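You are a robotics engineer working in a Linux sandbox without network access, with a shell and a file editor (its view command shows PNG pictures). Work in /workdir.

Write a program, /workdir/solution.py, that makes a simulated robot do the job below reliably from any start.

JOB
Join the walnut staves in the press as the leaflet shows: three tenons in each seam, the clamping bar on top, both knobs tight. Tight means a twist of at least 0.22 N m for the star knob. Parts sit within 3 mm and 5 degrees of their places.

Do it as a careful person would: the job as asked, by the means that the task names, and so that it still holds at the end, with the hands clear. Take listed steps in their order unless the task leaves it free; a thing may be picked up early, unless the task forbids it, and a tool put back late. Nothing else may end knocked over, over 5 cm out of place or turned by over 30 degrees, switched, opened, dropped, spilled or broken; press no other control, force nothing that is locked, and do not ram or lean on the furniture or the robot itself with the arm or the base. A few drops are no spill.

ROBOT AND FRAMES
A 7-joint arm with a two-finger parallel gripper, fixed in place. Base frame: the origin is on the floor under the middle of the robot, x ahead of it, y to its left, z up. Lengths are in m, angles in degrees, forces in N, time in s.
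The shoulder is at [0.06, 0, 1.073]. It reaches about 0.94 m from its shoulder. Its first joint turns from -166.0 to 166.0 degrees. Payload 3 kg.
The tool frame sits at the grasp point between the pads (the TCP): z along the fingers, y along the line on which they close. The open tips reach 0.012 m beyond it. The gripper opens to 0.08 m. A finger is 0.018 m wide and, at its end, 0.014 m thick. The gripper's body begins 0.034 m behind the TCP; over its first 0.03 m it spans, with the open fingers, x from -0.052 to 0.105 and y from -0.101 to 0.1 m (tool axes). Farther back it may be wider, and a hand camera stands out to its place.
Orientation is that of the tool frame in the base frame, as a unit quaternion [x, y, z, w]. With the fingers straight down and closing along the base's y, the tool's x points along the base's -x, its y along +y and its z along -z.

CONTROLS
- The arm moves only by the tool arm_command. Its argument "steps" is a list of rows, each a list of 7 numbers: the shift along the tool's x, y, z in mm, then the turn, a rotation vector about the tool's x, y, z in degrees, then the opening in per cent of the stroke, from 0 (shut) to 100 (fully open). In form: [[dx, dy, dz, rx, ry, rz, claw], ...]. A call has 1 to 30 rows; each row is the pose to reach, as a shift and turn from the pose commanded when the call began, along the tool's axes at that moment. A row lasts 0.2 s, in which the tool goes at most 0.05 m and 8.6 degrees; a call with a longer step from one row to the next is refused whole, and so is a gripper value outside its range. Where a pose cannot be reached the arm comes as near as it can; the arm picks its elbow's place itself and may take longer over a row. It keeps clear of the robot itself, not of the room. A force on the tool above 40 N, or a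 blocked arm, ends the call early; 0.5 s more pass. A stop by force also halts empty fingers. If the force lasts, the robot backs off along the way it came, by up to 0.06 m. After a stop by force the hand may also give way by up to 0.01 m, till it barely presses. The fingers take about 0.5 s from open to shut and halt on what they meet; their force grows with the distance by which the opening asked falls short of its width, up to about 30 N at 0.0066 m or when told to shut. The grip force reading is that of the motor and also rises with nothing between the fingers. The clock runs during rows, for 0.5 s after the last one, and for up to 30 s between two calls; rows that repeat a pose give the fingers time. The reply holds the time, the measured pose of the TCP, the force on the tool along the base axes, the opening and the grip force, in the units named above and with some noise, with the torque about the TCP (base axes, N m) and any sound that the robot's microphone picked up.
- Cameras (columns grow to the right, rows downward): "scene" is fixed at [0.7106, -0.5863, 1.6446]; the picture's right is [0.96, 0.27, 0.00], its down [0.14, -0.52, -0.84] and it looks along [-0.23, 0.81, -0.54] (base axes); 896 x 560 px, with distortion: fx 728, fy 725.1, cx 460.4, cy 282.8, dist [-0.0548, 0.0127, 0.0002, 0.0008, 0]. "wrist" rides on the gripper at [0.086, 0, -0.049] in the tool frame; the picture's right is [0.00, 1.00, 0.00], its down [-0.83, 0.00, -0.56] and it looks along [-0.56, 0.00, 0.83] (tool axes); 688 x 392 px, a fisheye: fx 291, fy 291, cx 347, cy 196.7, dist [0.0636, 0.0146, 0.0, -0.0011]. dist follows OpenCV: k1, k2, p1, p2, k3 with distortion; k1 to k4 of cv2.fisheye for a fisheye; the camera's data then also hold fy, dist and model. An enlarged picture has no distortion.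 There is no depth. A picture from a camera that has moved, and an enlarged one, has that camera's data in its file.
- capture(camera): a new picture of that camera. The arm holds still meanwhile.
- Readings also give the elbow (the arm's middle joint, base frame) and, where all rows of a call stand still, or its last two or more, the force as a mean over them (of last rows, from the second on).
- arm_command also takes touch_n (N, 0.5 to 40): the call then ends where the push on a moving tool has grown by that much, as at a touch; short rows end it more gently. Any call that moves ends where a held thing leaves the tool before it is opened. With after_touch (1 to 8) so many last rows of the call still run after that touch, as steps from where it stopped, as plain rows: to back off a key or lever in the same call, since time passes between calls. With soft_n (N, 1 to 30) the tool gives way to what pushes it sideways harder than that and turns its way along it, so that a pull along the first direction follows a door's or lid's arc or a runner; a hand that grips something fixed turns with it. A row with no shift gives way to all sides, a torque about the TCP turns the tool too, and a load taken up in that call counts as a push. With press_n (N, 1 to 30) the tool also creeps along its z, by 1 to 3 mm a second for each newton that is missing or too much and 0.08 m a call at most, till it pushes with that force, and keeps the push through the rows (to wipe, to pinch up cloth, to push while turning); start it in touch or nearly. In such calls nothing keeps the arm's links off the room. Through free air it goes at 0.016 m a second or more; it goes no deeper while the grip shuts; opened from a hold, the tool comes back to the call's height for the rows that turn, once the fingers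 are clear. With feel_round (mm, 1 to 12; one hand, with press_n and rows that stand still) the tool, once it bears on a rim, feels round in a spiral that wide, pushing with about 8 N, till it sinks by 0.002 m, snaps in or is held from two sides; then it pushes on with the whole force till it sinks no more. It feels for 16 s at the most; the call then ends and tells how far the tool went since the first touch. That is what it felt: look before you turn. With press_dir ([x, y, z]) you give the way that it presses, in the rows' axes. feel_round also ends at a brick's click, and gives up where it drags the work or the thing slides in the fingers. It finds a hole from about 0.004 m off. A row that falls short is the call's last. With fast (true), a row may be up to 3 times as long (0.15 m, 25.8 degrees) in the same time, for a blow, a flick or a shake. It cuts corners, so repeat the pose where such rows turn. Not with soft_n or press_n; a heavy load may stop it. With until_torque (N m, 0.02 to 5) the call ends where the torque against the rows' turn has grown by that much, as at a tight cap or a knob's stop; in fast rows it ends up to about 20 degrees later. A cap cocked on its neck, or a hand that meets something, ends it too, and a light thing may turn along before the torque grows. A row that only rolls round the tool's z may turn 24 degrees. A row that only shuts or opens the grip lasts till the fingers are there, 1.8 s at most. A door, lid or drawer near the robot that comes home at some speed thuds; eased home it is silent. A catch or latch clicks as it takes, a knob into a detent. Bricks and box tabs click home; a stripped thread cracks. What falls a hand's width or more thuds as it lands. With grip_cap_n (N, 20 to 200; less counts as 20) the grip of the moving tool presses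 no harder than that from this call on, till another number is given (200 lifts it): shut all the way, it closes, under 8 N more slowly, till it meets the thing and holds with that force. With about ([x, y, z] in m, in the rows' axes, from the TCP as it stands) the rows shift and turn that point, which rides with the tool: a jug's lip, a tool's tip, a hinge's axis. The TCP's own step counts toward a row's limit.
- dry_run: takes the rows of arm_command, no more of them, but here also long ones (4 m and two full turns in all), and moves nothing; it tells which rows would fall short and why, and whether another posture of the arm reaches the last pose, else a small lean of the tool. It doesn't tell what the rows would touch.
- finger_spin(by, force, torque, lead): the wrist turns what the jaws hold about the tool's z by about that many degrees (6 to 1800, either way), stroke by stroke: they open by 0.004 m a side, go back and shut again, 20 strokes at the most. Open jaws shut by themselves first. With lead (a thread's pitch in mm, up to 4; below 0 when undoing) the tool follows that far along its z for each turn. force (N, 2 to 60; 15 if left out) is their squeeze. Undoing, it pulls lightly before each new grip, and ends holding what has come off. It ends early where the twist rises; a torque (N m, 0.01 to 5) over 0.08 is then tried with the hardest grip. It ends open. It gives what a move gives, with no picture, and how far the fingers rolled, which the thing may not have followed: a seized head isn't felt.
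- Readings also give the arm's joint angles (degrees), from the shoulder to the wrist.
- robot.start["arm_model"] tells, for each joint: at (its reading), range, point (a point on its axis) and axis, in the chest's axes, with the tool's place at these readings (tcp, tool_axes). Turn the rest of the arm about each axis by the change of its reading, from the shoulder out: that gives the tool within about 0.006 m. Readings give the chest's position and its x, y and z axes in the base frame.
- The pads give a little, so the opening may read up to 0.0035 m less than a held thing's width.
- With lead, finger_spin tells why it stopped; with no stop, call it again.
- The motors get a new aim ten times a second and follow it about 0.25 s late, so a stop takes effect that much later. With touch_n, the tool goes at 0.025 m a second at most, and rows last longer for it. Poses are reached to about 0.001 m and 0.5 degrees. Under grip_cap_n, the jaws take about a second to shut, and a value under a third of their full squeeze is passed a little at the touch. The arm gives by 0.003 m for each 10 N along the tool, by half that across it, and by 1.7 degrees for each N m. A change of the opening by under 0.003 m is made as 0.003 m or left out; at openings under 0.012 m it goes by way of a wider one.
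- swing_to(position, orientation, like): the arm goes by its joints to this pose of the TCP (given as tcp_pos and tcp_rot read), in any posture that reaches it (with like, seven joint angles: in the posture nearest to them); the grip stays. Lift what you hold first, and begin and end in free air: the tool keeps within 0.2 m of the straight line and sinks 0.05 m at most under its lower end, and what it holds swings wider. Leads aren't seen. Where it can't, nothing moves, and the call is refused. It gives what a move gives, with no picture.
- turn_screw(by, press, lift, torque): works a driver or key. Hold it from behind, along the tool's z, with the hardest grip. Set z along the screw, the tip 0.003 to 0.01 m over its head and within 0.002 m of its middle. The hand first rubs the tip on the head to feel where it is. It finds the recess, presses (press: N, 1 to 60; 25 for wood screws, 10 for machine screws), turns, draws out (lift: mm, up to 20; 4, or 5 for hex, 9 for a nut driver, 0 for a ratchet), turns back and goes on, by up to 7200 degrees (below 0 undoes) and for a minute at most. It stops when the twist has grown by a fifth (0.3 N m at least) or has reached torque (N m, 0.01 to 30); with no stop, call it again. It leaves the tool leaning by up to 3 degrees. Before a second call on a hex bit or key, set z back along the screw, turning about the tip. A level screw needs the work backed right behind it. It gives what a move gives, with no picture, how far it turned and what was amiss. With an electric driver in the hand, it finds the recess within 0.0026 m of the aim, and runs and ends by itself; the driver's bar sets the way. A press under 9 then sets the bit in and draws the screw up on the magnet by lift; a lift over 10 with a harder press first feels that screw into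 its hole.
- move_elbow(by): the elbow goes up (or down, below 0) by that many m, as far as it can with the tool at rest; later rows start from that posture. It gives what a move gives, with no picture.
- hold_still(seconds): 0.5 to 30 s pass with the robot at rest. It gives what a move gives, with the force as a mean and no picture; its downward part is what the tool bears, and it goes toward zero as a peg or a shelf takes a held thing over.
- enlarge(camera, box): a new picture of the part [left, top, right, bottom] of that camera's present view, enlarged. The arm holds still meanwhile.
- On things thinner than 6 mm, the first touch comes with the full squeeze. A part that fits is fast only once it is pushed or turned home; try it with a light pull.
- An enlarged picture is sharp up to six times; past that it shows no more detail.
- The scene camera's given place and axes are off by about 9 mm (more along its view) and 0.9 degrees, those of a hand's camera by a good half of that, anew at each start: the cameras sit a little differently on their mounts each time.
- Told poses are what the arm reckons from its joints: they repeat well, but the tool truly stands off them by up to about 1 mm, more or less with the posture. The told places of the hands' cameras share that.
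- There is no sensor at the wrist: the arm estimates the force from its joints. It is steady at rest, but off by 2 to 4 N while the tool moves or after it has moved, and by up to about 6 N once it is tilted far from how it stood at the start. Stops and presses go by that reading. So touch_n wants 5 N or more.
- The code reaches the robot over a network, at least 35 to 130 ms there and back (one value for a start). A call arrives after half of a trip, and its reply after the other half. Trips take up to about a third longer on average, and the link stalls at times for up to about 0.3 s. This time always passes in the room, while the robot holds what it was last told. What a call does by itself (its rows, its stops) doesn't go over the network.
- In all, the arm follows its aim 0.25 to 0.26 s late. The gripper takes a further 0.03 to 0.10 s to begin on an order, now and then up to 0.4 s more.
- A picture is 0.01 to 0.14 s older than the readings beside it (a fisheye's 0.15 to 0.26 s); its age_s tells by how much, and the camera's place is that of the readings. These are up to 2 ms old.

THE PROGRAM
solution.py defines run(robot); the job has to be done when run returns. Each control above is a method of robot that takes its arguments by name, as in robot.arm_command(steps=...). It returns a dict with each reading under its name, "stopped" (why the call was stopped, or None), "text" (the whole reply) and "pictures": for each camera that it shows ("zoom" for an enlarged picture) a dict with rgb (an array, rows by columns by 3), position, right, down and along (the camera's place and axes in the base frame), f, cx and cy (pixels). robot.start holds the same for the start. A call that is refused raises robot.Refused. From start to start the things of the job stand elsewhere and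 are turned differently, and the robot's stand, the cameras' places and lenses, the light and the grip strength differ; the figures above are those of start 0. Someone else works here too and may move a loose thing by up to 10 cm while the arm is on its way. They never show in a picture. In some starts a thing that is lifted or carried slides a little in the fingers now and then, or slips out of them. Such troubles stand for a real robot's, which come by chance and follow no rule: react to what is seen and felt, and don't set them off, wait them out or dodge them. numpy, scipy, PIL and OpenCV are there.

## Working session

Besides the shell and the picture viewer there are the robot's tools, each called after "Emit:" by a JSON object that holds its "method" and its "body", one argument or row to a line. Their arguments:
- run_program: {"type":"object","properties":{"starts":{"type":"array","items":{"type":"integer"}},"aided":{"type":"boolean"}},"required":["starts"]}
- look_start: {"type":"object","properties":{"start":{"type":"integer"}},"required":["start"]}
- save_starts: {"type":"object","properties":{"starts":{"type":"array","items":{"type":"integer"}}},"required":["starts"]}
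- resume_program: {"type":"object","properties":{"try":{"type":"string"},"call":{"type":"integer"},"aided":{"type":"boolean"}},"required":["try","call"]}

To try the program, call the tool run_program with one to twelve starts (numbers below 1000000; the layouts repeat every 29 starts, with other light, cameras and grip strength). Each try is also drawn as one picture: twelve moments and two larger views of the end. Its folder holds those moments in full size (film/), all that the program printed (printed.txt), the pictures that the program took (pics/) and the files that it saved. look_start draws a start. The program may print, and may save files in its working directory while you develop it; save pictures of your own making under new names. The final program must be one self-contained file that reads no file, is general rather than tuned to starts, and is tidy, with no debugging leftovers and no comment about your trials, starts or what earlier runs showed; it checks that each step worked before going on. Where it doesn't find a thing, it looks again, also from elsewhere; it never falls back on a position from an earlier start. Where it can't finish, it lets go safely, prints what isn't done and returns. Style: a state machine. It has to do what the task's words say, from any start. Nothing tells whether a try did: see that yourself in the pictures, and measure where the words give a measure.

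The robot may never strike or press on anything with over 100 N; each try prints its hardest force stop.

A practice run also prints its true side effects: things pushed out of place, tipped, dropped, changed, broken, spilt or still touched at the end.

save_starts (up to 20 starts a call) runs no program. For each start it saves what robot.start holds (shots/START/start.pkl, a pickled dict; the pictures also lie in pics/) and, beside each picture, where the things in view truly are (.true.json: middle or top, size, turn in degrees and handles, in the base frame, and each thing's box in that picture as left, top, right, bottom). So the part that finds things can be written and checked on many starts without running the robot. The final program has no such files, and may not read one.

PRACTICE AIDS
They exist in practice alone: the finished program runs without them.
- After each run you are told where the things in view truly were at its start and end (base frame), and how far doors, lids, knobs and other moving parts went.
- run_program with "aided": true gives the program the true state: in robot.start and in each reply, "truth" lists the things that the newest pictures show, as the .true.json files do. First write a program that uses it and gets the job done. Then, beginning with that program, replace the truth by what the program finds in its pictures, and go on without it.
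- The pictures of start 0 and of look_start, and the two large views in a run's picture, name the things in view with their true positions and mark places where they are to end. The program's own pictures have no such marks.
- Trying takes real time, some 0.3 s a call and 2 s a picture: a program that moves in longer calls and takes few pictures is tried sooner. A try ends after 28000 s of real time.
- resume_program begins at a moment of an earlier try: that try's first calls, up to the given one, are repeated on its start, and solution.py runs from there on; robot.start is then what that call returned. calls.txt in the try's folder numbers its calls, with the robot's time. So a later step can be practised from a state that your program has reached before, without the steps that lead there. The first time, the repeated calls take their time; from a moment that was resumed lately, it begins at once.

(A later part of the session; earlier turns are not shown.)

```bash
cd /workdir; ls -la . src dev runs; wc -l src/*.py
```

```text
.:
total 48
drwxr-xr-x  9 agent agent 4096 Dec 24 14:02 .
drwxr-xr-x 22 root  root  4096 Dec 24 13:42 ..
-rwxr-xr-x  1 agent agent  180 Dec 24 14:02 build.sh
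drwxr-xr-x  3 agent agent 4096 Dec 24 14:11 dev
drwxr-xr-x  2 agent agent 4096 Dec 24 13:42 pics
drwxr-xr-x  7 agent agent 4096 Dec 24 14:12 runs
drwxr-xr-x 42 agent agent 4096 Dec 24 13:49 shots
-rw-r--r--  1 agent agent  109 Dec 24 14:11 solution.py
drwxr-xr-x  2 agent agent 4096 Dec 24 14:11 src
drwxr-xr-x  3 agent agent 4096 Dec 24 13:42 start0
drwxr-xr-x  2 agent agent 4096 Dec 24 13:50 view

dev:
total 108
drwxr-xr-x 3 agent agent  4096 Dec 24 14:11 .
drwxr-xr-x 9 agent agent  4096 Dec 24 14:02 ..
drwxr-xr-x 2 agent agent  4096 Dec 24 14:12 __pycache__
-rw-r--r-- 1 agent agent  1933 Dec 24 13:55 base0.py
-rw-r--r-- 1 agent agent  1056 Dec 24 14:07 col.py
-rw-r--r-- 1 agent agent  1857 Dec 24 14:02 dbg.py
-rw-r--r-- 1 agent agent  1801 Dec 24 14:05 dims.py
-rw-r--r-- 1 agent agent  1473 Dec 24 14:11 exp1.py
-rw-r--r-- 1 agent agent   600 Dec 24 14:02 m0.pkl
-rw-r--r-- 1 agent agent  1623 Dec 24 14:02 meas0.py
-rw-r--r-- 1 agent agent   576 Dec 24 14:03 meas1.py
-rw-r--r-- 1 agent agent   647 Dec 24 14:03 meas2.py
-rw-r--r-- 1 agent agent  2290 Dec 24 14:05 meas3.py
-rw-r--r-- 1 agent agent   783 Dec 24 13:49 mont.py
-rw-r--r-- 1 agent agent  2600 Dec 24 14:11 rec.py
-rw-r--r-- 1 agent agent 40397 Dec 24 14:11 sol.py
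-rw-r--r-- 1 agent agent   948 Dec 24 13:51 stats.py
-rw-r--r-- 1 agent agent   584 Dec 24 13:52 stats2.py

runs:
total 28
drwxr-xr-x 7 agent agent 4096 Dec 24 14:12 .
drwxr-xr-x 9 agent agent 4096 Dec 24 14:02 ..
drwxr-xr-x 4 agent agent 4096 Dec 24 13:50 003_start1
drwxr-xr-x 4 agent agent 4096 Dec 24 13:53 004_start1
drwxr-xr-x 4 agent agent 4096 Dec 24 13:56 005_start1
drwxr-xr-x 4 agent agent 4096 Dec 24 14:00 006_start1
drwxr-xr-x 4 agent agent 4096 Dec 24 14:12 007_start3

src:
total 72
drwxr-xr-x 2 agent agent  4096 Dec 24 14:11 .
drwxr-xr-x 9 agent agent  4096 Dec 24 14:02 ..
-rw-r--r-- 1 agent agent   492 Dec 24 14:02 00_head.py
-rw-r--r-- 1 agent agent  1567 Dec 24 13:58 10_geometry.py
-rw-r--r-- 1 agent agent  4521 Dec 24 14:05 20_shapes.py
-rw-r--r-- 1 agent agent  5769 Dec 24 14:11 25_parts.py
-rw-r--r-- 1 agent agent 13069 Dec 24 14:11 30_vision.py
-rw-r--r-- 1 agent agent  8367 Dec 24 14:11 40_arm.py
-rw-r--r-- 1 agent agent  2430 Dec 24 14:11 50_eyes.py
-rw-r--r-- 1 agent agent  4174 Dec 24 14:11 55_find.py
   16 src/00_head.py
   69 src/10_geometry.py
   85 src/20_shapes.py
  112 src/25_parts.py
  271 src/30_vision.py
  174 src/40_arm.py
   48 src/50_eyes.py
   82 src/55_find.py
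  857 total
```

```bash
cd /workdir; cat src/00_head.py src/10_geometry.py src/20_shapes.py src/25_parts.py
```

```text
"""Joins four walnut staves in the press, with three tenons in each seam, the bar and two knobs.

Every part is found by fitting its edges to enlarged pictures of the wrist camera, whose mount is
calibrated on the press. A state machine fetches, carries, seats and checks one part after the other.
Lengths are in metres and angles in degrees; a pose is a 4 x 4 matrix.
"""
import itertools
import math

import cv2
import numpy as np
from scipy.spatial.transform import Rotation

MM = 0.001


# ---------------------------------------------------------------- poses

UP = np.array([0.0, 0.0, 1.0])


def unit(v):
    v = np.asarray(v, float)
    return v / np.maximum(np.linalg.norm(v, axis=-1, keepdims=True), 1e-12)


def wrap(degrees, period=360.0):
    return (degrees + period / 2) % period - period / 2


def shift(x=0.0, y=0.0, z=0.0):
    pose = np.eye(4)
    pose[:3, 3] = x, y, z
    return pose


def turn(x=0.0, y=0.0, z=0.0):
    """The pose turned by a rotation vector in degrees."""
    pose = np.eye(4)
    pose[:3, :3] = Rotation.from_rotvec([x, y, z], degrees=True).as_matrix()
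    return pose


def inverse(pose):
    back = np.eye(4)
    back[:3, :3] = pose[:3, :3].T
    back[:3, 3] = -pose[:3, :3].T @ pose[:3, 3]
    return back


def apply(pose, points):
    return np.asarray(points, float) @ pose[:3, :3].T + pose[:3, 3]


def twist_of(pose):
    """Shift (m) and rotation vector (degrees) of a pose, as six numbers."""
    return np.r_[pose[:3, 3], Rotation.from_matrix(pose[:3, :3]).as_rotvec(degrees=True)]


def from_twist(twist):
    return shift(*twist[:3]) @ turn(*twist[3:])


def yaw_of(pose):
    return math.degrees(math.atan2(pose[1, 0], pose[0, 0]))


def lean_of(pose):
    """The angle between a pose's z axis and straight up."""
    return math.degrees(math.acos(np.clip(pose[2, 2], -1, 1)))


def upright(x, y, z, yaw):
    return shift(x, y, z) @ turn(z=yaw)


def raised(pose, height):
    return shift(z=height) @ pose


def at_height(pose, z):
    return raised(pose, z - pose[2, 3])


FINGERS_DOWN = turn(x=180)
# ---------------------------------------------------------------- the parts' shapes


class Shape:
    """Edge samples of a part, in its own frame, and boxes that stand for its bulk."""

    def __init__(self):
        self.point, self.tangent, self.face_a, self.face_b = (np.zeros((0, 3)) for _ in range(4))
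        self.round, self.weight, self.tag = np.zeros(0), np.zeros(0), np.zeros(0, "U12")
        self.solids = np.zeros((0, 2, 3))

    @property
    def radius(self):
        return float(np.linalg.norm(self.point, axis=1).max())

    def add(self, point, tangent, face_a, face_b, weight=1.0, tag="", round_by=0.0):
        fields = dict(point=point, tangent=tangent, face_a=face_a, face_b=face_b, weight=weight, tag=tag, round=round_by)
        for name, value in fields.items():
            old = getattr(self, name)
            setattr(self, name, np.concatenate([old, np.broadcast_to(value, (len(point), *old.shape[1:]))]))

    def line(self, start, end, face_a, face_b, spacing, **how):
        """An edge between two faces, given by their normals."""
        start, end = np.array(start, float), np.array(end, float)
        count = max(2, int(np.linalg.norm(end - start) / spacing + 0.37))
        share = (np.arange(count) + 1.0) / (count + 1)
        self.add(start + share[:, None] * (end - start), unit(end - start), face_a, face_b, **how)

    def loop(self, outline, z, face, wall=None, **how):
        """A closed curve of (x, y) points at a height, between a face (None: an upright one) and a chamfer.

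        wall is 1 for a chamfer that faces up, -1 for one that faces down, and None at a hole's rim.
        """
        points = np.column_stack([outline, np.full(len(outline), z)])
        tangent = unit(np.roll(points, -1, axis=0) - np.roll(points, 1, axis=0))
        outward = np.cross(tangent, UP)
        self.add(points, tangent, outward if face is None else face, face if wall is None else unit(outward + wall * UP), **how)

    def column(self, x, y, low, high, radius, spacing, outward=(0, 0, 0), **how):
        """The two outlines of an upright cylinder, or of the half of it that faces outward."""
        for side in (1, -1):
            self.line((x, y, low), (x, y, high), outward, outward, spacing, round_by=side * radius, **how)

    def solid(self, low, high, inset=0.3 * MM):
        box = np.array([np.minimum(low, high) + inset, np.maximum(low, high) - inset])
        self.solids = np.concatenate([self.solids, box[None]])

    def box(self, low, high, spacing, foot=1.0, bevel=0.0, **how):
        """A box's twelve edges; foot weighs the four lowest ones."""
        corners, axes = np.array([low, high], float), np.eye(3)
        weight = how.pop("weight", 1.0)
        for a, b, c in ((0, 1, 2), (1, 2, 0), (2, 0, 1)):
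            for i, j in itertools.product((0, 1), repeat=2):
                ends = corners.copy()
                ends[:, b], ends[:, c] = corners[i, b], corners[j, c]
                face_a, face_b = axes[b] * (2 * i - 1), axes[c] * (2 * j - 1)
                lowest = face_a[2] + face_b[2] < 0
                if foot or not lowest:
                    self.line(*(ends - bevel * (face_a + face_b)), face_a, face_b, spacing,
                              weight=weight * (foot if lowest else 1), **how)
        self.solid(low, high, 0.3 * MM + bevel)

    def facing(self, eye):
        """The samples that face an eye, and where they are."""
        sight = unit(eye - self.point)
        sideways = unit(np.cross(self.tangent, sight)) * np.sign(self.round)[:, None]
        sharp = np.maximum(np.sum(self.face_a * sight, axis=1), np.sum(self.face_b * sight, axis=1)) > 0.08
        index = np.flatnonzero(np.where(self.round == 0, sharp, np.sum(sideways * self.face_a, axis=1) >= 0))
        return index, (self.point + sideways * np.abs(self.round)[:, None])[index]


def circle(radius, count, x=0.0, y=0.0):
    angle = np.arange(count) * 2 * np.pi / count
    return np.column_stack([x + radius * np.cos(angle), y + radius * np.sin(angle)])


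def stadium(length, width, count, x=0.0, y=0.0):
    """An oblong with round ends, along x; count points to each end and side."""
    half, radius = (length - width) / 2, width / 2
    angle = (np.arange(count) + 0.5) * np.pi / count - np.pi / 2
    end = np.column_stack([half + radius * np.cos(angle), radius * np.sin(angle)])
    side = np.column_stack([half - 2 * half * (np.arange(count) + 0.5) / count, np.full(count, radius)])
    return np.vstack([end, side, -end, -side]) + [x, y]


TABLE = 0.740
STAVE_LENGTH, STAVE_THICKNESS, STAVE_HEIGHT = 300 * MM, 24 * MM, 56 * MM
MORTISE_PITCH, MORTISE_LENGTH, MORTISE_WIDTH = 100 * MM, 23.2 * MM, 8.2 * MM
TENON_WIDTH, TENON_THICKNESS, TENON_LENGTH, TENON_CHAMFER = 21.8 * MM, 8 * MM, 40 * MM, 1.3 * MM
RACK_LENGTH, RACK_WIDTH, RACK_HEIGHT = 127.6 * MM, 139.6 * MM, 24 * MM
RACK_PITCH_X, RACK_PITCH_Y, RACK_TENON_TOP = 41.75 * MM, 47.7 * MM, 28 * MM
BAR_LENGTH, BAR_WIDTH, BAR_HEIGHT, BAR_HOLE = 390 * MM, 32.1 * MM, 22 * MM, 5 * MM
PRESS_LENGTH, PRESS_WIDTH, PRESS_HEIGHT = 409.4 * MM, 100 * MM, 18 * MM
CHEEK_FROM, CHEEK_TO, CHEEK_INNER, CHEEK_OUTER, CHEEK_HEIGHT = 70 * MM, 120 * MM, 12.3 * MM, 34.35 * MM, 20.2 * MM
STOP_INNER, STOP_OUTER, STOP_SIDE, STOP_HEIGHT = 150.6 * MM, 163.6 * MM, 20 * MM, 12.1 * MM
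SCREW_X, SCREW_Y, SCREW_HEAD = 187.9 * MM, 34.9 * MM, 4.05 * MM
ROD_PLACE, ROD_RADIUS, ROD_HEIGHT, ROD_TIP = 174 * MM, 3.95 * MM, 261 * MM, 2.95 * MM
KNOB_MEAN, KNOB_LOBE, KNOB_CHAMFER = 18.4 * MM, 2.33 * MM, 1.3 * MM
KNOB_HEIGHT, KNOB_STAR, KNOB_HOLE = 23 * MM, 13.1 * MM, 4.25 * MM


def stave_shape(mortised=True):
    """The frame of every part lies in the middle of its top face, with x along it."""
    shape = Shape()
    x, y = STAVE_LENGTH / 2, STAVE_THICKNESS / 2
    shape.box((-x, -y, -STAVE_HEIGHT), (x, y, 0), 4 * MM, foot=0.5)
    for place in (-MORTISE_PITCH, 0, MORTISE_PITCH) if mortised else ():
        shape.loop(stadium(MORTISE_LENGTH, MORTISE_WIDTH, 7, place), 0, UP, tag="mortise")
    return shape


def bar_shape():
    shape = Shape()
    x, y = BAR_LENGTH / 2, BAR_WIDTH / 2
    shape.box((-x, -y, -BAR_HEIGHT), (x, y, 0), 5 * MM, foot=0.5, bevel=0.2 * MM)
    for place in (-ROD_PLACE, ROD_PLACE):
        shape.loop(circle(BAR_HOLE, 20, place), 0, UP, tag="hole")
    return shape


def tenon_shape():
    shape = Shape()
    radius, half, cut = TENON_THICKNESS / 2, (TENON_WIDTH - TENON_THICKNESS) / 2, TENON_CHAMFER
    for z, way in ((0, 1), (-TENON_LENGTH, -1)):
        shape.loop(stadium(TENON_WIDTH - 2 * cut, TENON_THICKNESS - 2 * cut, 9), z, way * UP, wall=way, tag="end")
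        shape.loop(stadium(TENON_WIDTH, TENON_THICKNESS, 9), z - way * cut, None, wall=way, tag="end")
    for side in (1, -1):
        shape.column(side * half, 0, -TENON_LENGTH + cut, -cut, radius, 1.5 * MM, outward=(side, 0, 0))
    shape.solid((-half - 0.7 * radius, -0.7 * radius, -TENON_LENGTH), (half + 0.7 * radius, 0.7 * radius, 0), cut / 2)
    shape.solid((-half, -radius, cut - TENON_LENGTH), (half, radius, -cut))
    return shape


def rack_shape():
    shape = Shape()
    x, y = RACK_LENGTH / 2, RACK_WIDTH / 2
    shape.box((-x, -y, -RACK_HEIGHT), (x, y, 0), 3 * MM, foot=0.5, bevel=0.2 * MM)
    return shape


def rack_slots():
    """The poses of the tenons in the rack's frame."""
    return [shift(i * RACK_PITCH_X, j * RACK_PITCH_Y, RACK_TENON_TOP) for i in (-1, 0, 1) for j in (-1, 0, 1)]


def press_shape():
    """The press's frame lies in the middle of its bed, where the first stave stands."""
    shape = Shape()
    x, y = PRESS_LENGTH / 2, PRESS_WIDTH / 2
    shape.box((-x, -y, 0.8 * MM - PRESS_HEIGHT), (x, y, 0), 4 * MM, foot=0.5, bevel=0.2 * MM)
    for end in (1, -1):
        blocks = [((STOP_INNER, -STOP_SIDE, 0), (STOP_OUTER, STOP_SIDE, STOP_HEIGHT))]
        for side in (1, -1):
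            blocks.append(((CHEEK_FROM, side * CHEEK_INNER, 0), (CHEEK_TO, side * CHEEK_OUTER, CHEEK_HEIGHT)))
            shape.loop(circle(SCREW_HEAD, 12, end * SCREW_X, side * SCREW_Y), 0.3 * MM, UP)
        for block in np.array(blocks) * [end, 1, 1]:
            shape.box(block.min(axis=0), block.max(axis=0), 4 * MM, weight=0.5, tag="block")
        rod, top = end * ROD_PLACE, ROD_HEIGHT - ROD_RADIUS + ROD_TIP
        shape.column(rod, 0, 15 * MM, top - 40 * MM, ROD_RADIUS, 8 * MM, weight=0.5, tag="rod")
        shape.column(rod, 0, top - 40 * MM, top, ROD_RADIUS, 2 * MM, tag="rod")
        shape.loop(circle(ROD_TIP, 20, rod), ROD_HEIGHT, UP, tag="tip")
        shape.solid((rod - 2.8 * MM, -2.8 * MM, 0), (rod + 2.8 * MM, 2.8 * MM, top))
    return shape


def knob_shape():
    """A lobe points along x."""
    shape = Shape()
    angle = (np.arange(72) + 0.5) * 2 * np.pi / 72
    radius = KNOB_MEAN + KNOB_LOBE * np.cos(6 * angle)
    ray = np.column_stack([np.cos(angle), np.sin(angle)])
    for z, way in ((0, 1), (-KNOB_STAR, -1)):
        shape.loop(ray * (radius - KNOB_CHAMFER)[:, None], z, way * UP, wall=way, weight=0.6)
        shape.loop(ray * radius[:, None], z - way * KNOB_CHAMFER, None, wall=way, weight=0.6)
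    shape.loop(circle(KNOB_HOLE, 24), 0, UP, weight=2.0, tag="hole")
    for x, y in ((14 * MM, 6 * MM), (11 * MM, 14 * MM)):
        shape.solid((-x, -y, -KNOB_STAR), (x, y, 0))
    shape.solid((-7 * MM, -7 * MM, -KNOB_HEIGHT), (7 * MM, 7 * MM, -KNOB_STAR))
    return shape


def hand_blocks(opening):
    """Boxes in the tool frame around the hand's body and its fingers."""
    gap = opening / 2
    boxes = [((-0.022, -0.103, -0.105), (0.022, 0.103, -0.034))]
    for side in (1, -1):
        for inner, outer, front, back in ((-0.0006, 0.015, 0.012, -0.011), (0.005, 0.023, -0.009, -0.022),
                                          (0.012, 0.029, -0.020, -0.034)):
            y = sorted([side * (gap + inner), side * (gap + outer)])
            boxes.append(((-0.010, y[0], back), (0.010, y[1], front)))
    return np.array(boxes)


HAND_EXTRAS = np.array([((0.066, -0.018, -0.080), (0.112, 0.018, -0.034)),      # the camera
                        ((0.020, -0.010, -0.110), (0.080, 0.010, -0.060)),      # its stalk
                        ((-0.052, -0.018, -0.100), (-0.020, 0.018, -0.045)),    # the box opposite
                        ((-0.030, -0.116, -0.150), (0.030, 0.116, -0.065))])    # cable and buttons
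```

```bash
cd /workdir; cat src/30_vision.py
```

```text
# ---------------------------------------------------------------- pictures and edge fitting


class Lens:
    """A camera's projection, as told in a picture's data."""

    def __init__(self, picture):
        self.focal = np.array([picture["f"], picture.get("fy", picture["f"])], float)
        self.centre = np.array([picture["cx"], picture["cy"]], float)
        self.model = picture.get("model")
        self.dist = picture.get("dist")
        self.size = np.array(picture["rgb"].shape[1::-1], float)

    def project(self, points):
        """Pixels of points in the camera's frame; what is behind the camera lands far outside."""
        depth = points[..., 2:]
        flat = points[..., :2] / np.maximum(depth, 1e-4)
        radius = np.maximum(np.linalg.norm(flat, axis=-1, keepdims=True), 1e-9)
        if self.model == "fisheye":
            angle = np.arctan(radius)
            flat = flat / radius * angle * np.polyval([*self.dist[3::-1], 1], angle ** 2)
        elif self.model == "radial":
            flat = flat * np.polyval([self.dist[1], self.dist[0], 1], np.minimum(radius, 1.2) ** 2)
        return np.where(depth > 0.005, flat * self.focal + self.centre - PIXEL_MIDDLE, -1e4)

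    def inside(self, pixels, margin=0.0):
        return np.all((pixels >= margin) & (pixels <= self.size - 1 - margin), axis=-1)


class Mount:
    """How a camera truly sits, relative to its told place. The wrist camera's told place is in_tool."""

    def __init__(self, spread, in_tool=None):
        self.error = np.eye(4)
        self.spread = np.array(spread, float)
        self.in_tool = in_tool


def told_pose(picture):
    pose = shift(*picture["position"])
    pose[:3, :3] = Rotation.from_matrix(np.column_stack([picture[k] for k in ("right", "down", "along")])).as_matrix()
    return pose


class View:
    """A picture, with the pose of its camera and that of the hand, which hides part of it."""

    def __init__(self, picture, mount, tool, opening):
        self.rgb = picture["rgb"]
        self.lens = Lens(picture)
        self.mount, self.opening = mount, opening
        self.on_wrist = mount.in_tool is not None
        self.told, self.tool = told_pose(picture), tool.copy()
        if self.on_wrist:
            self.tool[:3, :3] = self.told[:3, :3] @ mount.in_tool[:3, :3].T
            self.told = self.tool @ mount.in_tool
        self.slack = np.eye(4)
        self.blurred = {}

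    @property
    def pose(self):
        return self.told @ self.slack @ self.mount.error

    def pixels(self, points):
        return self.lens.project(apply(inverse(self.pose), points))

    def tool_in_camera(self):
        return inverse(self.mount.in_tool @ self.mount.error) if self.on_wrist else inverse(self.pose) @ self.tool

    def in_camera(self, body):
        """The body's pose in the camera's frame."""
        return (self.tool_in_camera() if body.held else inverse(self.pose)) @ body.pose

    def sees(self, points, bodies=()):
        """Which points of the base frame are in the picture and not hidden."""
        points = apply(inverse(self.pose), points)
        seen = self.lens.inside(self.lens.project(points), 2)
        seen[seen] = ~self.hidden(points[seen], bodies)
        return seen

    def contrast_image(self, blur):
        """Brightness and two colour differences, all as logarithms, so that light and cast matter little."""
        if blur not in self.blurred:
            smooth = cv2.GaussianBlur(self.rgb.astype(np.float32), (0, 0), blur)
            self.blurred[blur] = cv2.transform(np.log(smooth + 40), CONTRAST_AXES)
        return self.blurred[blur]

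    def hidden(self, points, bodies):
        """Which points, given in the camera's frame, lie behind one of the bodies or the hand."""
        blocks = [(self.in_camera(body), body.shape.solids) for body in bodies]
        blocks.append((self.tool_in_camera(), hand_blocks(self.opening)))
        hidden = np.zeros(len(points), bool)
        for pose, solids in blocks:
            back = inverse(pose)
            hidden |= segments_hit(back[:3, 3], apply(back, points), solids)
        return hidden


PIXEL_MIDDLE = 0.5
CONTRAST_AXES = np.array([[0.33, 0.34, 0.33], [2.0, -2.0, 0.0], [0.6, 0.6, -1.2]], np.float32)


def segments_hit(origin, ends, solids):
    """Which of the lines from the origin to the ends pass through one of the boxes (low, high)."""
    way = ends - origin
    rate = 1 / np.where(np.abs(way) < 1e-9, 1e-9, way).T
    enter, leave = 0.0, 1.0
    for axis in range(3):
        first, second = (np.outer(solids[:, side, axis] - origin[axis], rate[axis]) for side in (0, 1))
        enter, leave = np.maximum(enter, np.minimum(first, second)), np.minimum(leave, np.maximum(first, second))
    return np.any(enter < leave, axis=0)


def sample(image, pixels):
    """Bilinear samples of an image at an array of pixels with two leading axes."""
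    return cv2.remap(image, np.clip(pixels, -1e4, 1e4).astype(np.float32), None, cv2.INTER_LINEAR,
                     borderMode=cv2.BORDER_REPLICATE)


class Body:
    """A shape at a pose: in the base frame or, while it is held, in the tool frame."""

    def __init__(self, shape, pose, held=False):
        self.shape, self.pose, self.held = shape, pose, held


class EdgeScan:
    """The contrast across every visible edge sample of a body in one undistorted view."""

    STEPS = 16

    def __init__(self, view, body, others, reach):
        self.view, self.body = view, body
        pose = view.in_camera(body)
        self.index, local = body.shape.facing(inverse(pose)[:3, 3])
        points = apply(pose, local)
        pixels = view.lens.project(points)
        ahead = view.lens.project(points + 1e-4 * body.shape.tangent[self.index] @ pose[:3, :3].T) - pixels
        scale = view.lens.focal[0] / np.maximum(points[:, 2], 0.005)
        keep = view.lens.inside(pixels, 4) & (np.linalg.norm(ahead, axis=1) > 0.2e-4 * scale)
        keep[keep] = ~view.hidden(points[keep], [body, *others])
        self.index, self.count = self.index[keep], int(keep.sum())
        if not self.count:
            return
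        local, points, pixels, along, self.scale = local[keep], points[keep], pixels[keep], unit(ahead[keep]), scale[keep]
        across = along[:, ::-1] * [1, -1]
        self.weight = body.shape.weight[self.index]
        self.step = np.clip(reach * self.scale / self.STEPS, 0.5, 6.0)
        self.measure(pixels, along, across)
        slope = np.column_stack([across, -np.sum(across * points[:, :2], axis=1) / points[:, 2]]) * self.scale[:, None]
        in_body = slope @ pose[:3, :3]
        self.by_body = np.hstack([in_body, np.radians(np.cross(local, in_body))])
        self.by_camera = -np.hstack([slope, np.radians(np.cross(points, slope))])

    def measure(self, pixels, along, across):
        step = float(np.median(self.step))
        image = self.view.contrast_image(0.7 if step < 1 else 1.2 if step < 2.2 else 2.4)
        offsets = np.arange(-self.STEPS - 2, self.STEPS + 3) * self.step[:, None]
        line = pixels[:, None] + offsets[..., None] * across[:, None]
        stride = max(1.2, step) * along[:, None]
        profile = sum(sample(image, line + k * stride) for k in (-1, 0, 1)) / 3
        change = np.linalg.norm(profile[:, 2:] - profile[:, :-2], axis=2)
        if step < 1:
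            change *= (1 / step) ** 0.5
        self.change = change
        middle = change[:, 1:-1]
        self.peak = (middle >= change[:, :-2]) & (middle > change[:, 2:])
        self.strength = middle ** 2 / (middle ** 2 + EDGE_CONTRAST ** 2)

    def response(self, moves):
        """How well the edges match after each of the given twists of the body."""
        ridge = cv2.GaussianBlur(np.where(self.peak, self.strength, 0).astype(np.float32), (5, 1), 1.0)
        column = np.rint(self.by_body @ moves.T / self.step[:, None]).astype(int) + self.STEPS
        found = np.take_along_axis(ridge, np.clip(column, 0, 2 * self.STEPS), axis=1)
        return self.weight @ np.where((column >= 0) & (column <= 2 * self.STEPS), found, 0)

    def nearest(self, expected, width):
        """The offset (pixels) and strength of the likeliest edge near the expected offsets."""
        offsets = np.arange(-self.STEPS, self.STEPS + 1) * self.step[:, None]
        merit = self.peak * self.strength * np.exp(-0.5 * ((offsets - expected[:, None]) / width[:, None]) ** 2)
        rows, best = np.arange(self.count), np.argmax(merit, axis=1)
        before, here, after = (self.change[rows, best + k] for k in (0, 1, 2))
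        fine = np.clip(0.5 * (before - after) / np.minimum(before - 2 * here + after, -1e-9), -0.5, 0.5)
        return offsets[rows, best] + fine * self.step, self.strength[rows, best] * (merit[rows, best] > 1e-6)

    def noise(self):
        return np.hypot(np.maximum(0.6, 0.5 * self.step), 0.08 * MM * self.scale)

    def matched(self, tolerance):
        """Which samples have a clear edge within the tolerance (or a pixel)."""
        width = np.maximum(1.0, tolerance * self.scale)
        offset, strength = self.nearest(np.zeros(self.count), width)
        return (np.abs(offset) < width) & (strength > 0.3)


EDGE_CONTRAST = 0.035
SAMPLE_SHARE = 0.2


def scan_all(bodies, views, others, reach):
    scans = [EdgeScan(view, body, [b for b in (*bodies, *others) if b is not body], reach)
             for view in views for body in bodies]
    return [scan for scan in scans if scan.count]


def search(body, views, spread, others=()):
    """Moves the body to where its edges match best within about twice the spread (a twist)."""
    spread = np.array(spread, float)
    reach = 2.2 * (spread[:3].max() + math.radians(spread[3:].max()) * body.shape.radius)
    scans = scan_all([body], views, others, reach)
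    if not scans:
        return
    dice = np.random.default_rng(0)
    seeds = np.zeros((1, 6))
    for size, count in ((1.0, 2400), (0.3, 900), (0.1, 600), (0.04, 300)):
        moves = np.vstack([seeds, seeds[dice.integers(len(seeds), size=count)] + dice.normal(size=(count, 6)) * spread * size])
        merit = sum(scan.response(moves) for scan in scans)
        merit = merit * (1 - 0.01 * np.sum((moves / np.maximum(spread, 1e-9)) ** 2, axis=1))
        seeds = moves[np.argsort(-merit)[:max(1, int(30 * size))]]
    body.pose = body.pose @ from_twist(seeds[0])


def refine(priors, views, others=(), reaches=(2 * MM, 1 * MM, 0.6 * MM), mount=None, slack=None):
    """Least-squares fit of bodies to the edges in the views.

    priors maps each body to (expected pose, spread). With a mount, that is fitted too; with a slack
    (a spread), so is each view's own error.
    """
    bodies = list(priors)
    unknowns = [(body, "pose", *priors[body]) for body in bodies]
    if mount:
        unknowns.append((mount, "error", np.eye(4), mount.spread))
    if slack is not None:
        unknowns += [(view, "slack", np.eye(4), slack) for view in views]
    place = {id(owner): slice(6 * k, 6 * k + 6) for k, (owner, *_) in enumerate(unknowns)}
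    stiffness = np.concatenate([np.array(spread, float) for *_, spread in unknowns]) ** -2.0
    for reach in reaches:
        scans = scan_all(bodies, views, others, reach)
        slopes = []
        for scan in scans:
            slope = np.zeros((scan.count, len(stiffness)))
            slope[:, place[id(scan.body)]] = scan.by_body
            for owner in (scan.view.mount, None if scan.body.held and scan.view.on_wrist else scan.view):
                if id(owner) in place:
                    slope[:, place[id(owner)]] = scan.by_camera
            slopes.append(slope)
        off = np.concatenate([twist_of(inverse(expected) @ getattr(owner, name)) for owner, name, expected, _ in unknowns])
        move = np.zeros(len(stiffness))
        for share in (0.5, 0.35, 0.25, 0.15, 0.1):
            normal, pull = np.diag(stiffness), -stiffness * off
            for scan, slope in zip(scans, slopes):
                noise = scan.noise()
                width = np.maximum(share * reach * scan.scale, 1.5 * noise)
                offset, strength = scan.nearest(slope @ move, width)
                weight = SAMPLE_SHARE * scan.weight * strength / noise ** 2 / (1 + ((offset - slope @ move) / width) ** 2) ** 2
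                normal = normal + slope.T @ (weight[:, None] * slope)
                pull = pull + slope.T @ (weight * offset)
            move = np.linalg.solve(normal, pull)
        for owner, name, *_ in unknowns:
            setattr(owner, name, getattr(owner, name) @ from_twist(move[place[id(owner)]]))


def agreement(body, views, others=(), tag=None, tolerance=0.35 * MM):
    """The share of the body's visible edge samples (of one tag, if given) that the views confirm, and their number."""
    good = total = count = 0
    for scan in scan_all([body], views, others, 1.5 * MM):
        weight = scan.weight * (True if tag is None else body.shape.tag[scan.index] == tag)
        good, total, count = good + weight @ scan.matched(tolerance), total + weight.sum(), count + np.count_nonzero(weight)
    return good / max(total, 1e-9), count
```

```bash
cd /workdir; cat src/40_arm.py src/50_eyes.py src/55_find.py
```

```text
# ---------------------------------------------------------------- the arm


class Trouble(Exception):
    """A step did not work out; the state machine decides what follows."""


class Chain:
    """The arm's kinematics, for postures with the elbow up."""

    LIMIT_MARGIN = np.array([5, 5, 5, 0, 5, 5, 4], float)
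    ELBOW_RANGE = (46.0, 173.0)
    FREE = [0, 1, 3, 4, 5, 6]

    def __init__(self, start):
        model = start["arm_model"]
        chest = shift(*start["chest position"])
        chest[:3, :3] = np.array(start["chest axes"]).T
        self.at = np.array(model["at"], float)
        self.low, self.high = np.array(model["range"], float).T + [self.LIMIT_MARGIN, -self.LIMIT_MARGIN]
        self.low[3], self.high[3] = self.ELBOW_RANGE
        self.point = apply(chest, model["point"])
        self.axis = unit(model["axis"]) @ chest[:3, :3].T
        tool = shift(*model["tcp"])
        tool[:3, :3] = Rotation.from_matrix(np.array(model["tool_axes"]).T).as_matrix()
        self.tool = chest @ tool
        self.shoulder = self.point[0]

    def place(self, joints):
        """The tool's pose, and each joint's point and axis."""
        turns = Rotation.from_rotvec(self.axis * (joints - self.at)[:, None], degrees=True).as_matrix()
        pose, points, axes = np.eye(4), np.zeros((7, 3)), np.zeros((7, 3))
        for k in range(7):
            points[k], axes[k] = pose[:3, :3] @ self.point[k] + pose[:3, 3], pose[:3, :3] @ self.axis[k]
            link = np.eye(4)
            link[:3, :3], link[:3, 3] = turns[k], self.point[k] - turns[k] @ self.point[k]
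            pose = pose @ link
        return pose @ self.tool, points, axes

    def polar(self, point):
        """A point's bearing from the shoulder, its distance from it on the level, and its height."""
        x, y = point[:2] - self.shoulder[:2]
        return np.array([math.degrees(math.atan2(y, x)), math.hypot(x, y), point[2]])

    def from_polar(self, bearing, distance, height):
        return np.array([self.shoulder[0] + distance * math.cos(math.radians(bearing)),
                         self.shoulder[1] + distance * math.sin(math.radians(bearing)), height])

    def solve(self, pose):
        """The joint angles for a tool pose, or None if it is out of comfortable reach."""
        bearing, distance, _ = self.polar(pose[:3, 3] - 0.21 * pose[:3, 2])
        if not 0.15 < distance < 0.83:
            return None
        roll = wrap(bearing - yaw_of(pose) + 225) - 45
        joints = np.array([bearing, 150 * (distance - 0.5), 0, 205 - 165 * distance, 0, 55, roll])
        for _ in range(14):
            tool, points, axes = self.place(joints)
            error = np.r_[pose[:3, 3] - tool[:3, 3], 0.3 * Rotation.from_matrix(pose[:3, :3] @ tool[:3, :3].T).as_rotvec()]
            if np.linalg.norm(error) < 1 * MM:
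                return joints if np.all((joints >= self.low) & (joints <= self.high)) else None
            slope = np.hstack([np.cross(axes, tool[:3, 3] - points), 0.3 * axes])[self.FREE]
            step = np.degrees(np.linalg.solve(slope @ slope.T + 1e-4 * np.eye(6), slope @ error))
            joints[self.FREE] += step * min(1.0, 25 / np.abs(step).max())
        return None

    def limbs(self, joints):
        """Capsules (start, end, radius) around the wrist and the forearm."""
        tool, points, axes = self.place(joints)
        elbow, wrist, sideways = points[3], points[5], axes[5]
        flange, crown = apply(tool, [(0, 0, -0.13), (0, 0, -0.25)])
        return [(flange, crown, 0.047), ((flange + 2 * crown) / 3, wrist, 0.052),
                (wrist, wrist + 0.085 * sideways, 0.055),
                (wrist + 0.08 * sideways, wrist - 0.22 * axes[4] + 0.03 * sideways, 0.045),
                (wrist - 0.22 * axes[4], elbow, 0.065)]


class Arm:
    """Moves the tool to poses of the base frame and keeps the newest readings."""

    FULL_OPENING = 0.08
    ROWS = 30

    def __init__(self, robot):
        self.robot = robot
        self.chain = Chain(robot.start)
        self.note(robot.start)
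        self.opening = self.width

    def note(self, reply):
        self.reply = reply
        self.pose = shift(*reply["tcp_pos"])
        self.pose[:3, :3] = Rotation.from_quat(reply["tcp_rot"]).as_matrix()
        self.joints = np.array(reply["joint angles"], float)
        self.force = np.array(reply.get("mean force", reply["force"]), float)
        self.width = reply["width"]
        self.stopped = reply["stopped"]

    def command(self, moves, **options):
        """One call, through poses given in the tool's frame as it stands."""
        claw = 100 * min(max(self.opening / self.FULL_OPENING, 0.0), 1.0)
        rows = [[*(twist[:3] / MM), *twist[3:], claw] for twist in map(twist_of, moves)]
        self.note(self.robot.arm_command(steps=np.round(rows, 3).tolist(), **options))

    def follow(self, poses, rest=0, **options):
        """Goes through the poses, one to a row, and rests for some rows. Tells whether it came to the end."""
        poses = [self.pose, *poses, *[poses[-1]] * rest]
        while len(poses) > 1:
            back = inverse(poses[0])
            moves = [back @ pose for pose in poses[1:self.ROWS + 1]]
            moves = list(itertools.takewhile(lambda move: np.trace(move[:3, :3]) > -0.9, moves))
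            self.command(moves, **options)
            if self.stopped:
                return False
            poses = poses[len(moves):]
        return True

    @staticmethod
    def paced(path, stride):
        """Poses along a path (a function of 0 to 1), at most a stride apart, that start and end gently."""
        shares = np.linspace(0, 1, 41)
        marks = [path(share) for share in shares]
        steps = np.array([twist_of(inverse(a) @ b) for a, b in zip(marks, marks[1:])])
        cost = np.maximum(np.linalg.norm(steps[:, :3], axis=1) / stride, np.linalg.norm(steps[:, 3:], axis=1) / 7.2)
        spent = np.r_[0, np.cumsum(cost + 1e-6)]
        for count in itertools.count(1):
            pace = np.minimum(1, (np.minimum(np.arange(count), np.arange(count)[::-1]) + 1) / 3)
            if pace.sum() >= spent[-1]:
                return [path(share) for share in np.interp(np.cumsum(pace) / pace.sum() * spent[-1], spent, shares)]

    def straight(self, start, goal, stride=0.04):
        twist = twist_of(inverse(start) @ goal)
        return self.paced(lambda share: start @ from_twist(twist * share), stride)

    def arc(self, start, goal, roll_from):
        """A way round the shoulder, on which the hand turns in the sense that its last joint allows."""
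        joints = self.chain.solve(goal)
        if joints is None:
            raise Trouble("a pose is out of reach")
        first, last = self.chain.polar(start[:3, 3]), self.chain.polar(goal[:3, 3])
        estimate = last[0] - first[0] - (joints[6] - roll_from)
        spin = estimate + wrap(yaw_of(goal) - yaw_of(start) - estimate)
        tilt = twist_of(inverse(start) @ turn(z=-spin) @ goal)[3:]

        def path(share):
            pose = turn(z=spin * share) @ start @ turn(*(tilt * share))
            pose[:3, 3] = self.chain.from_polar(*(first + (last - first) * share))
            return pose

        return self.paced(path, 0.04)

    def move(self, *goals, rest=0, stride=0.04):
        """Straight moves through free air."""
        legs = zip([self.pose, *goals], goals)
        self.run_freely([pose for start, goal in legs for pose in self.straight(start, goal, stride)], rest)

    def swing(self, goal, rest=0):
        """A long move above everything, after which the elbow is up."""
        self.run_freely(self.arc(self.pose, goal, self.joints[6]), rest)
        if np.linalg.norm(self.chain.place(self.chain.solve(goal))[1][3] - self.chain.place(self.joints)[1][3]) > 0.04:
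            self.note(self.robot.swing_to(position=goal[:3, 3].tolist(), like=self.chain.solve(goal).tolist(),
                                          orientation=Rotation.from_matrix(goal[:3, :3]).as_quat().tolist()))
            self.rest(rest)

    def run_freely(self, poses, rest):
        if not self.follow(poses, rest):
            raise Trouble(f"the arm was stopped: {self.stopped}")

    def rest(self, rows=2):
        if rows:
            self.command([np.eye(4)] * rows)

    def set_opening(self, opening, rows=2):
        self.opening = opening
        self.rest(rows)
# ---------------------------------------------------------------- the cameras

WRIST_CAMERA_AT = (0.086, 0.0, -0.049)
WRIST_CAMERA_SLANT = 34.2
SHARPEST_ZOOM = 6.0


class Eyes:
    """Takes enlarged pictures of given places, with the arm at rest."""

    def __init__(self, robot, arm):
        self.robot, self.arm = robot, arm
        pictures = robot.start["pictures"]
        self.lens = {name: Lens(picture) for name, picture in pictures.items()}
        self.scene_told = told_pose(pictures["scene"])
        in_tool = inverse(arm.pose) @ told_pose(pictures["wrist"])
        in_tool[:3, 3] = WRIST_CAMERA_AT
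        self.mount = {"wrist": Mount([5 * MM] * 3 + [0.6] * 3, in_tool), "scene": Mount([12 * MM] * 3 + [1.0] * 3)}

    def camera_pose(self, camera, tool):
        mount = self.mount[camera]
        return (tool @ mount.in_tool if camera == "wrist" else self.scene_told) @ mount.error

    def shoot(self, points, camera="wrist", margin=3.0):
        """An enlarged picture that holds those of the points that the camera has in view."""
        lens = self.lens[camera]
        pixels = lens.project(apply(inverse(self.camera_pose(camera, self.arm.pose)), points))
        pixels = pixels[lens.inside(pixels, -20)]
        if not len(pixels):
            raise Trouble(f"the place is outside the {camera} camera's view")
        low, high = np.maximum(pixels.min(axis=0) - margin, 0), np.minimum(pixels.max(axis=0) + margin, lens.size)
        half = np.maximum((high - low) / 2, lens.size / SHARPEST_ZOOM / 2)
        middle = np.clip((low + high) / 2, half, lens.size - half)
        box = [int(round(value)) for value in (*(middle - half), *(middle + half))]
        picture = self.robot.enlarge(camera=camera, box=box)["pictures"]["zoom"]
        return View(picture, self.mount[camera], self.arm.pose, self.arm.width)

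    def facing(self, target, distance, yaw, slant=WRIST_CAMERA_SLANT):
        """The tool pose from which the wrist camera looks at a target, slanted from straight down."""
        tool = turn(z=yaw) @ FINGERS_DOWN @ turn(y=WRIST_CAMERA_SLANT - slant)
        camera = self.camera_pose("wrist", tool)
        tool[:3, 3] = target - distance * camera[:3, 2] - camera[:3, 3]
        return tool


def box_points(pose, half):
    """The corners, edge middles and face middles of a box about a pose."""
    return apply(pose, np.array(list(itertools.product((-1, 0, 1), repeat=3))) * half)
# ---------------------------------------------------------------- finding things on the bench


def ramp(value, zero, one):
    return np.clip((value - zero) / (one - zero), 0, 1)


def tints(rgb):
    """Red against green and green against blue."""
    light = np.log(rgb.astype(np.float32) + 4)
    return light[..., :2] - light[..., 1:]


def tint_image(view):
    """A view's tints, relative to the grey that prevails in it."""
    smooth = cv2.GaussianBlur(view.rgb, (0, 0), 0.8)
    tint = tints(smooth)
    plain = (smooth.min(axis=2) > 30) & (smooth.max(axis=2) < 245)
    grey = np.array([0.02, 0.05], np.float32)
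    for width in (0.2, 0.1, 0.06):
        near = plain & (np.abs(tint - grey).max(axis=2) < width)
        if near.mean() > 0.03:
            grey = np.median(tint[near], axis=0)
    return tint - grey


def maple(red, yellow):
    return ramp(yellow, 0.06, 0.13) * ramp(red / np.maximum(yellow, 0.01), 0.85, 0.6) * ramp(red, -0.06, -0.02)


def walnut(red, yellow):
    return ramp(red, 0.05, 0.11) * ramp(red / np.maximum(yellow, 0.01), 0.55, 0.8) * ramp(red, 0.5, 0.38)


def orange(red, yellow):
    return ramp(red, 0.28, 0.42) * ramp(yellow, 0.1, 0.2)


class Plan:
    """A map, seen from above, of how much a level plane has one material's colour in several views."""

    def __init__(self, views, material, frame, half, height, cell=2 * MM):
        self.cell, self.frame, self.half = cell, at_height(frame, height), np.array(half, float)
        x, y = np.meshgrid(*(np.arange(-extent, extent, cell) for extent in half))
        points = apply(self.frame, np.stack([x, y, 0 * x], axis=-1))
        total, count = np.zeros(x.shape, np.float32), np.zeros(x.shape, np.float32)
        for view in views:
            seen = view.sees(points[::2, ::2].reshape(-1, 3)).reshape(x[::2, ::2].shape)
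            seen = cv2.resize(seen.astype(np.float32), x.shape[::-1]) > 0.9
            total += seen * sample(material(*np.moveaxis(tint_image(view), 2, 0)).astype(np.float32), view.pixels(points))
            count += seen
        self.share = total / np.maximum(count, 1)

    def rectangles(self, length, width, count, step=3.0, period=180.0, least=0.25):
        """The poses at which a rectangle is best filled with the colour and least surrounded by it."""
        reach = int((math.hypot(length, width) / 2 + 0.015) / self.cell)
        x, y = np.meshgrid(*[np.arange(-reach, reach + 1) * self.cell] * 2)
        best, best_yaw = np.full(self.share.shape, -1, np.float32), np.zeros(self.share.shape)
        for yaw in np.arange(0, period, step):
            cos, sin = math.cos(math.radians(yaw)), math.sin(math.radians(yaw))
            beyond_end, beyond_side = np.abs(cos * x + sin * y) - length / 2, np.abs(cos * y - sin * x) - width / 2
            inside = np.maximum(beyond_end, beyond_side) < 0
            sides = (beyond_end < 0) & (np.abs(beyond_side - 0.007) < 0.004)
            ends = (beyond_side < 0) & (np.abs(beyond_end - 0.008) < 0.005)
            kernel = inside / inside.sum() - 0.45 * sides / sides.sum() - 0.15 * ends / ends.sum()
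            merit = cv2.filter2D(self.share, -1, kernel.astype(np.float32), borderType=cv2.BORDER_CONSTANT)
            best, best_yaw = np.maximum(best, merit), np.where(merit > best, yaw, best_yaw)
        peaks = np.argwhere((best >= cv2.dilate(best, np.ones((9, 9), np.uint8))) & (best > least))
        peaks = sorted(peaks, key=lambda peak: -best[tuple(peak)])[:count]
        return [self.frame @ upright(*(peak[::-1] * self.cell - self.half), 0, best_yaw[tuple(peak)]) for peak in peaks]


ON_TABLE = (20 * MM, 20 * MM, 0.4 * MM, 0.08, 0.08, 10.0)


def settle_on(body, views, others=(), spread=(4 * MM, 4 * MM, 0, 0, 0, 1.2), height_spread=0.4 * MM, tolerance=0.6 * MM):
    """Fits a body that rests on a level surface to the views; tells how well it then agrees with them."""
    search(body, views, spread, others)
    prior = (body.pose.copy(), (*ON_TABLE[:2], height_spread, *ON_TABLE[3:]))
    refine({body: prior}, views, others)
    share, count = agreement(body, views, others, tolerance=tolerance)
    return share * min(1.0, count / (0.2 * len(body.shape.point)))
```

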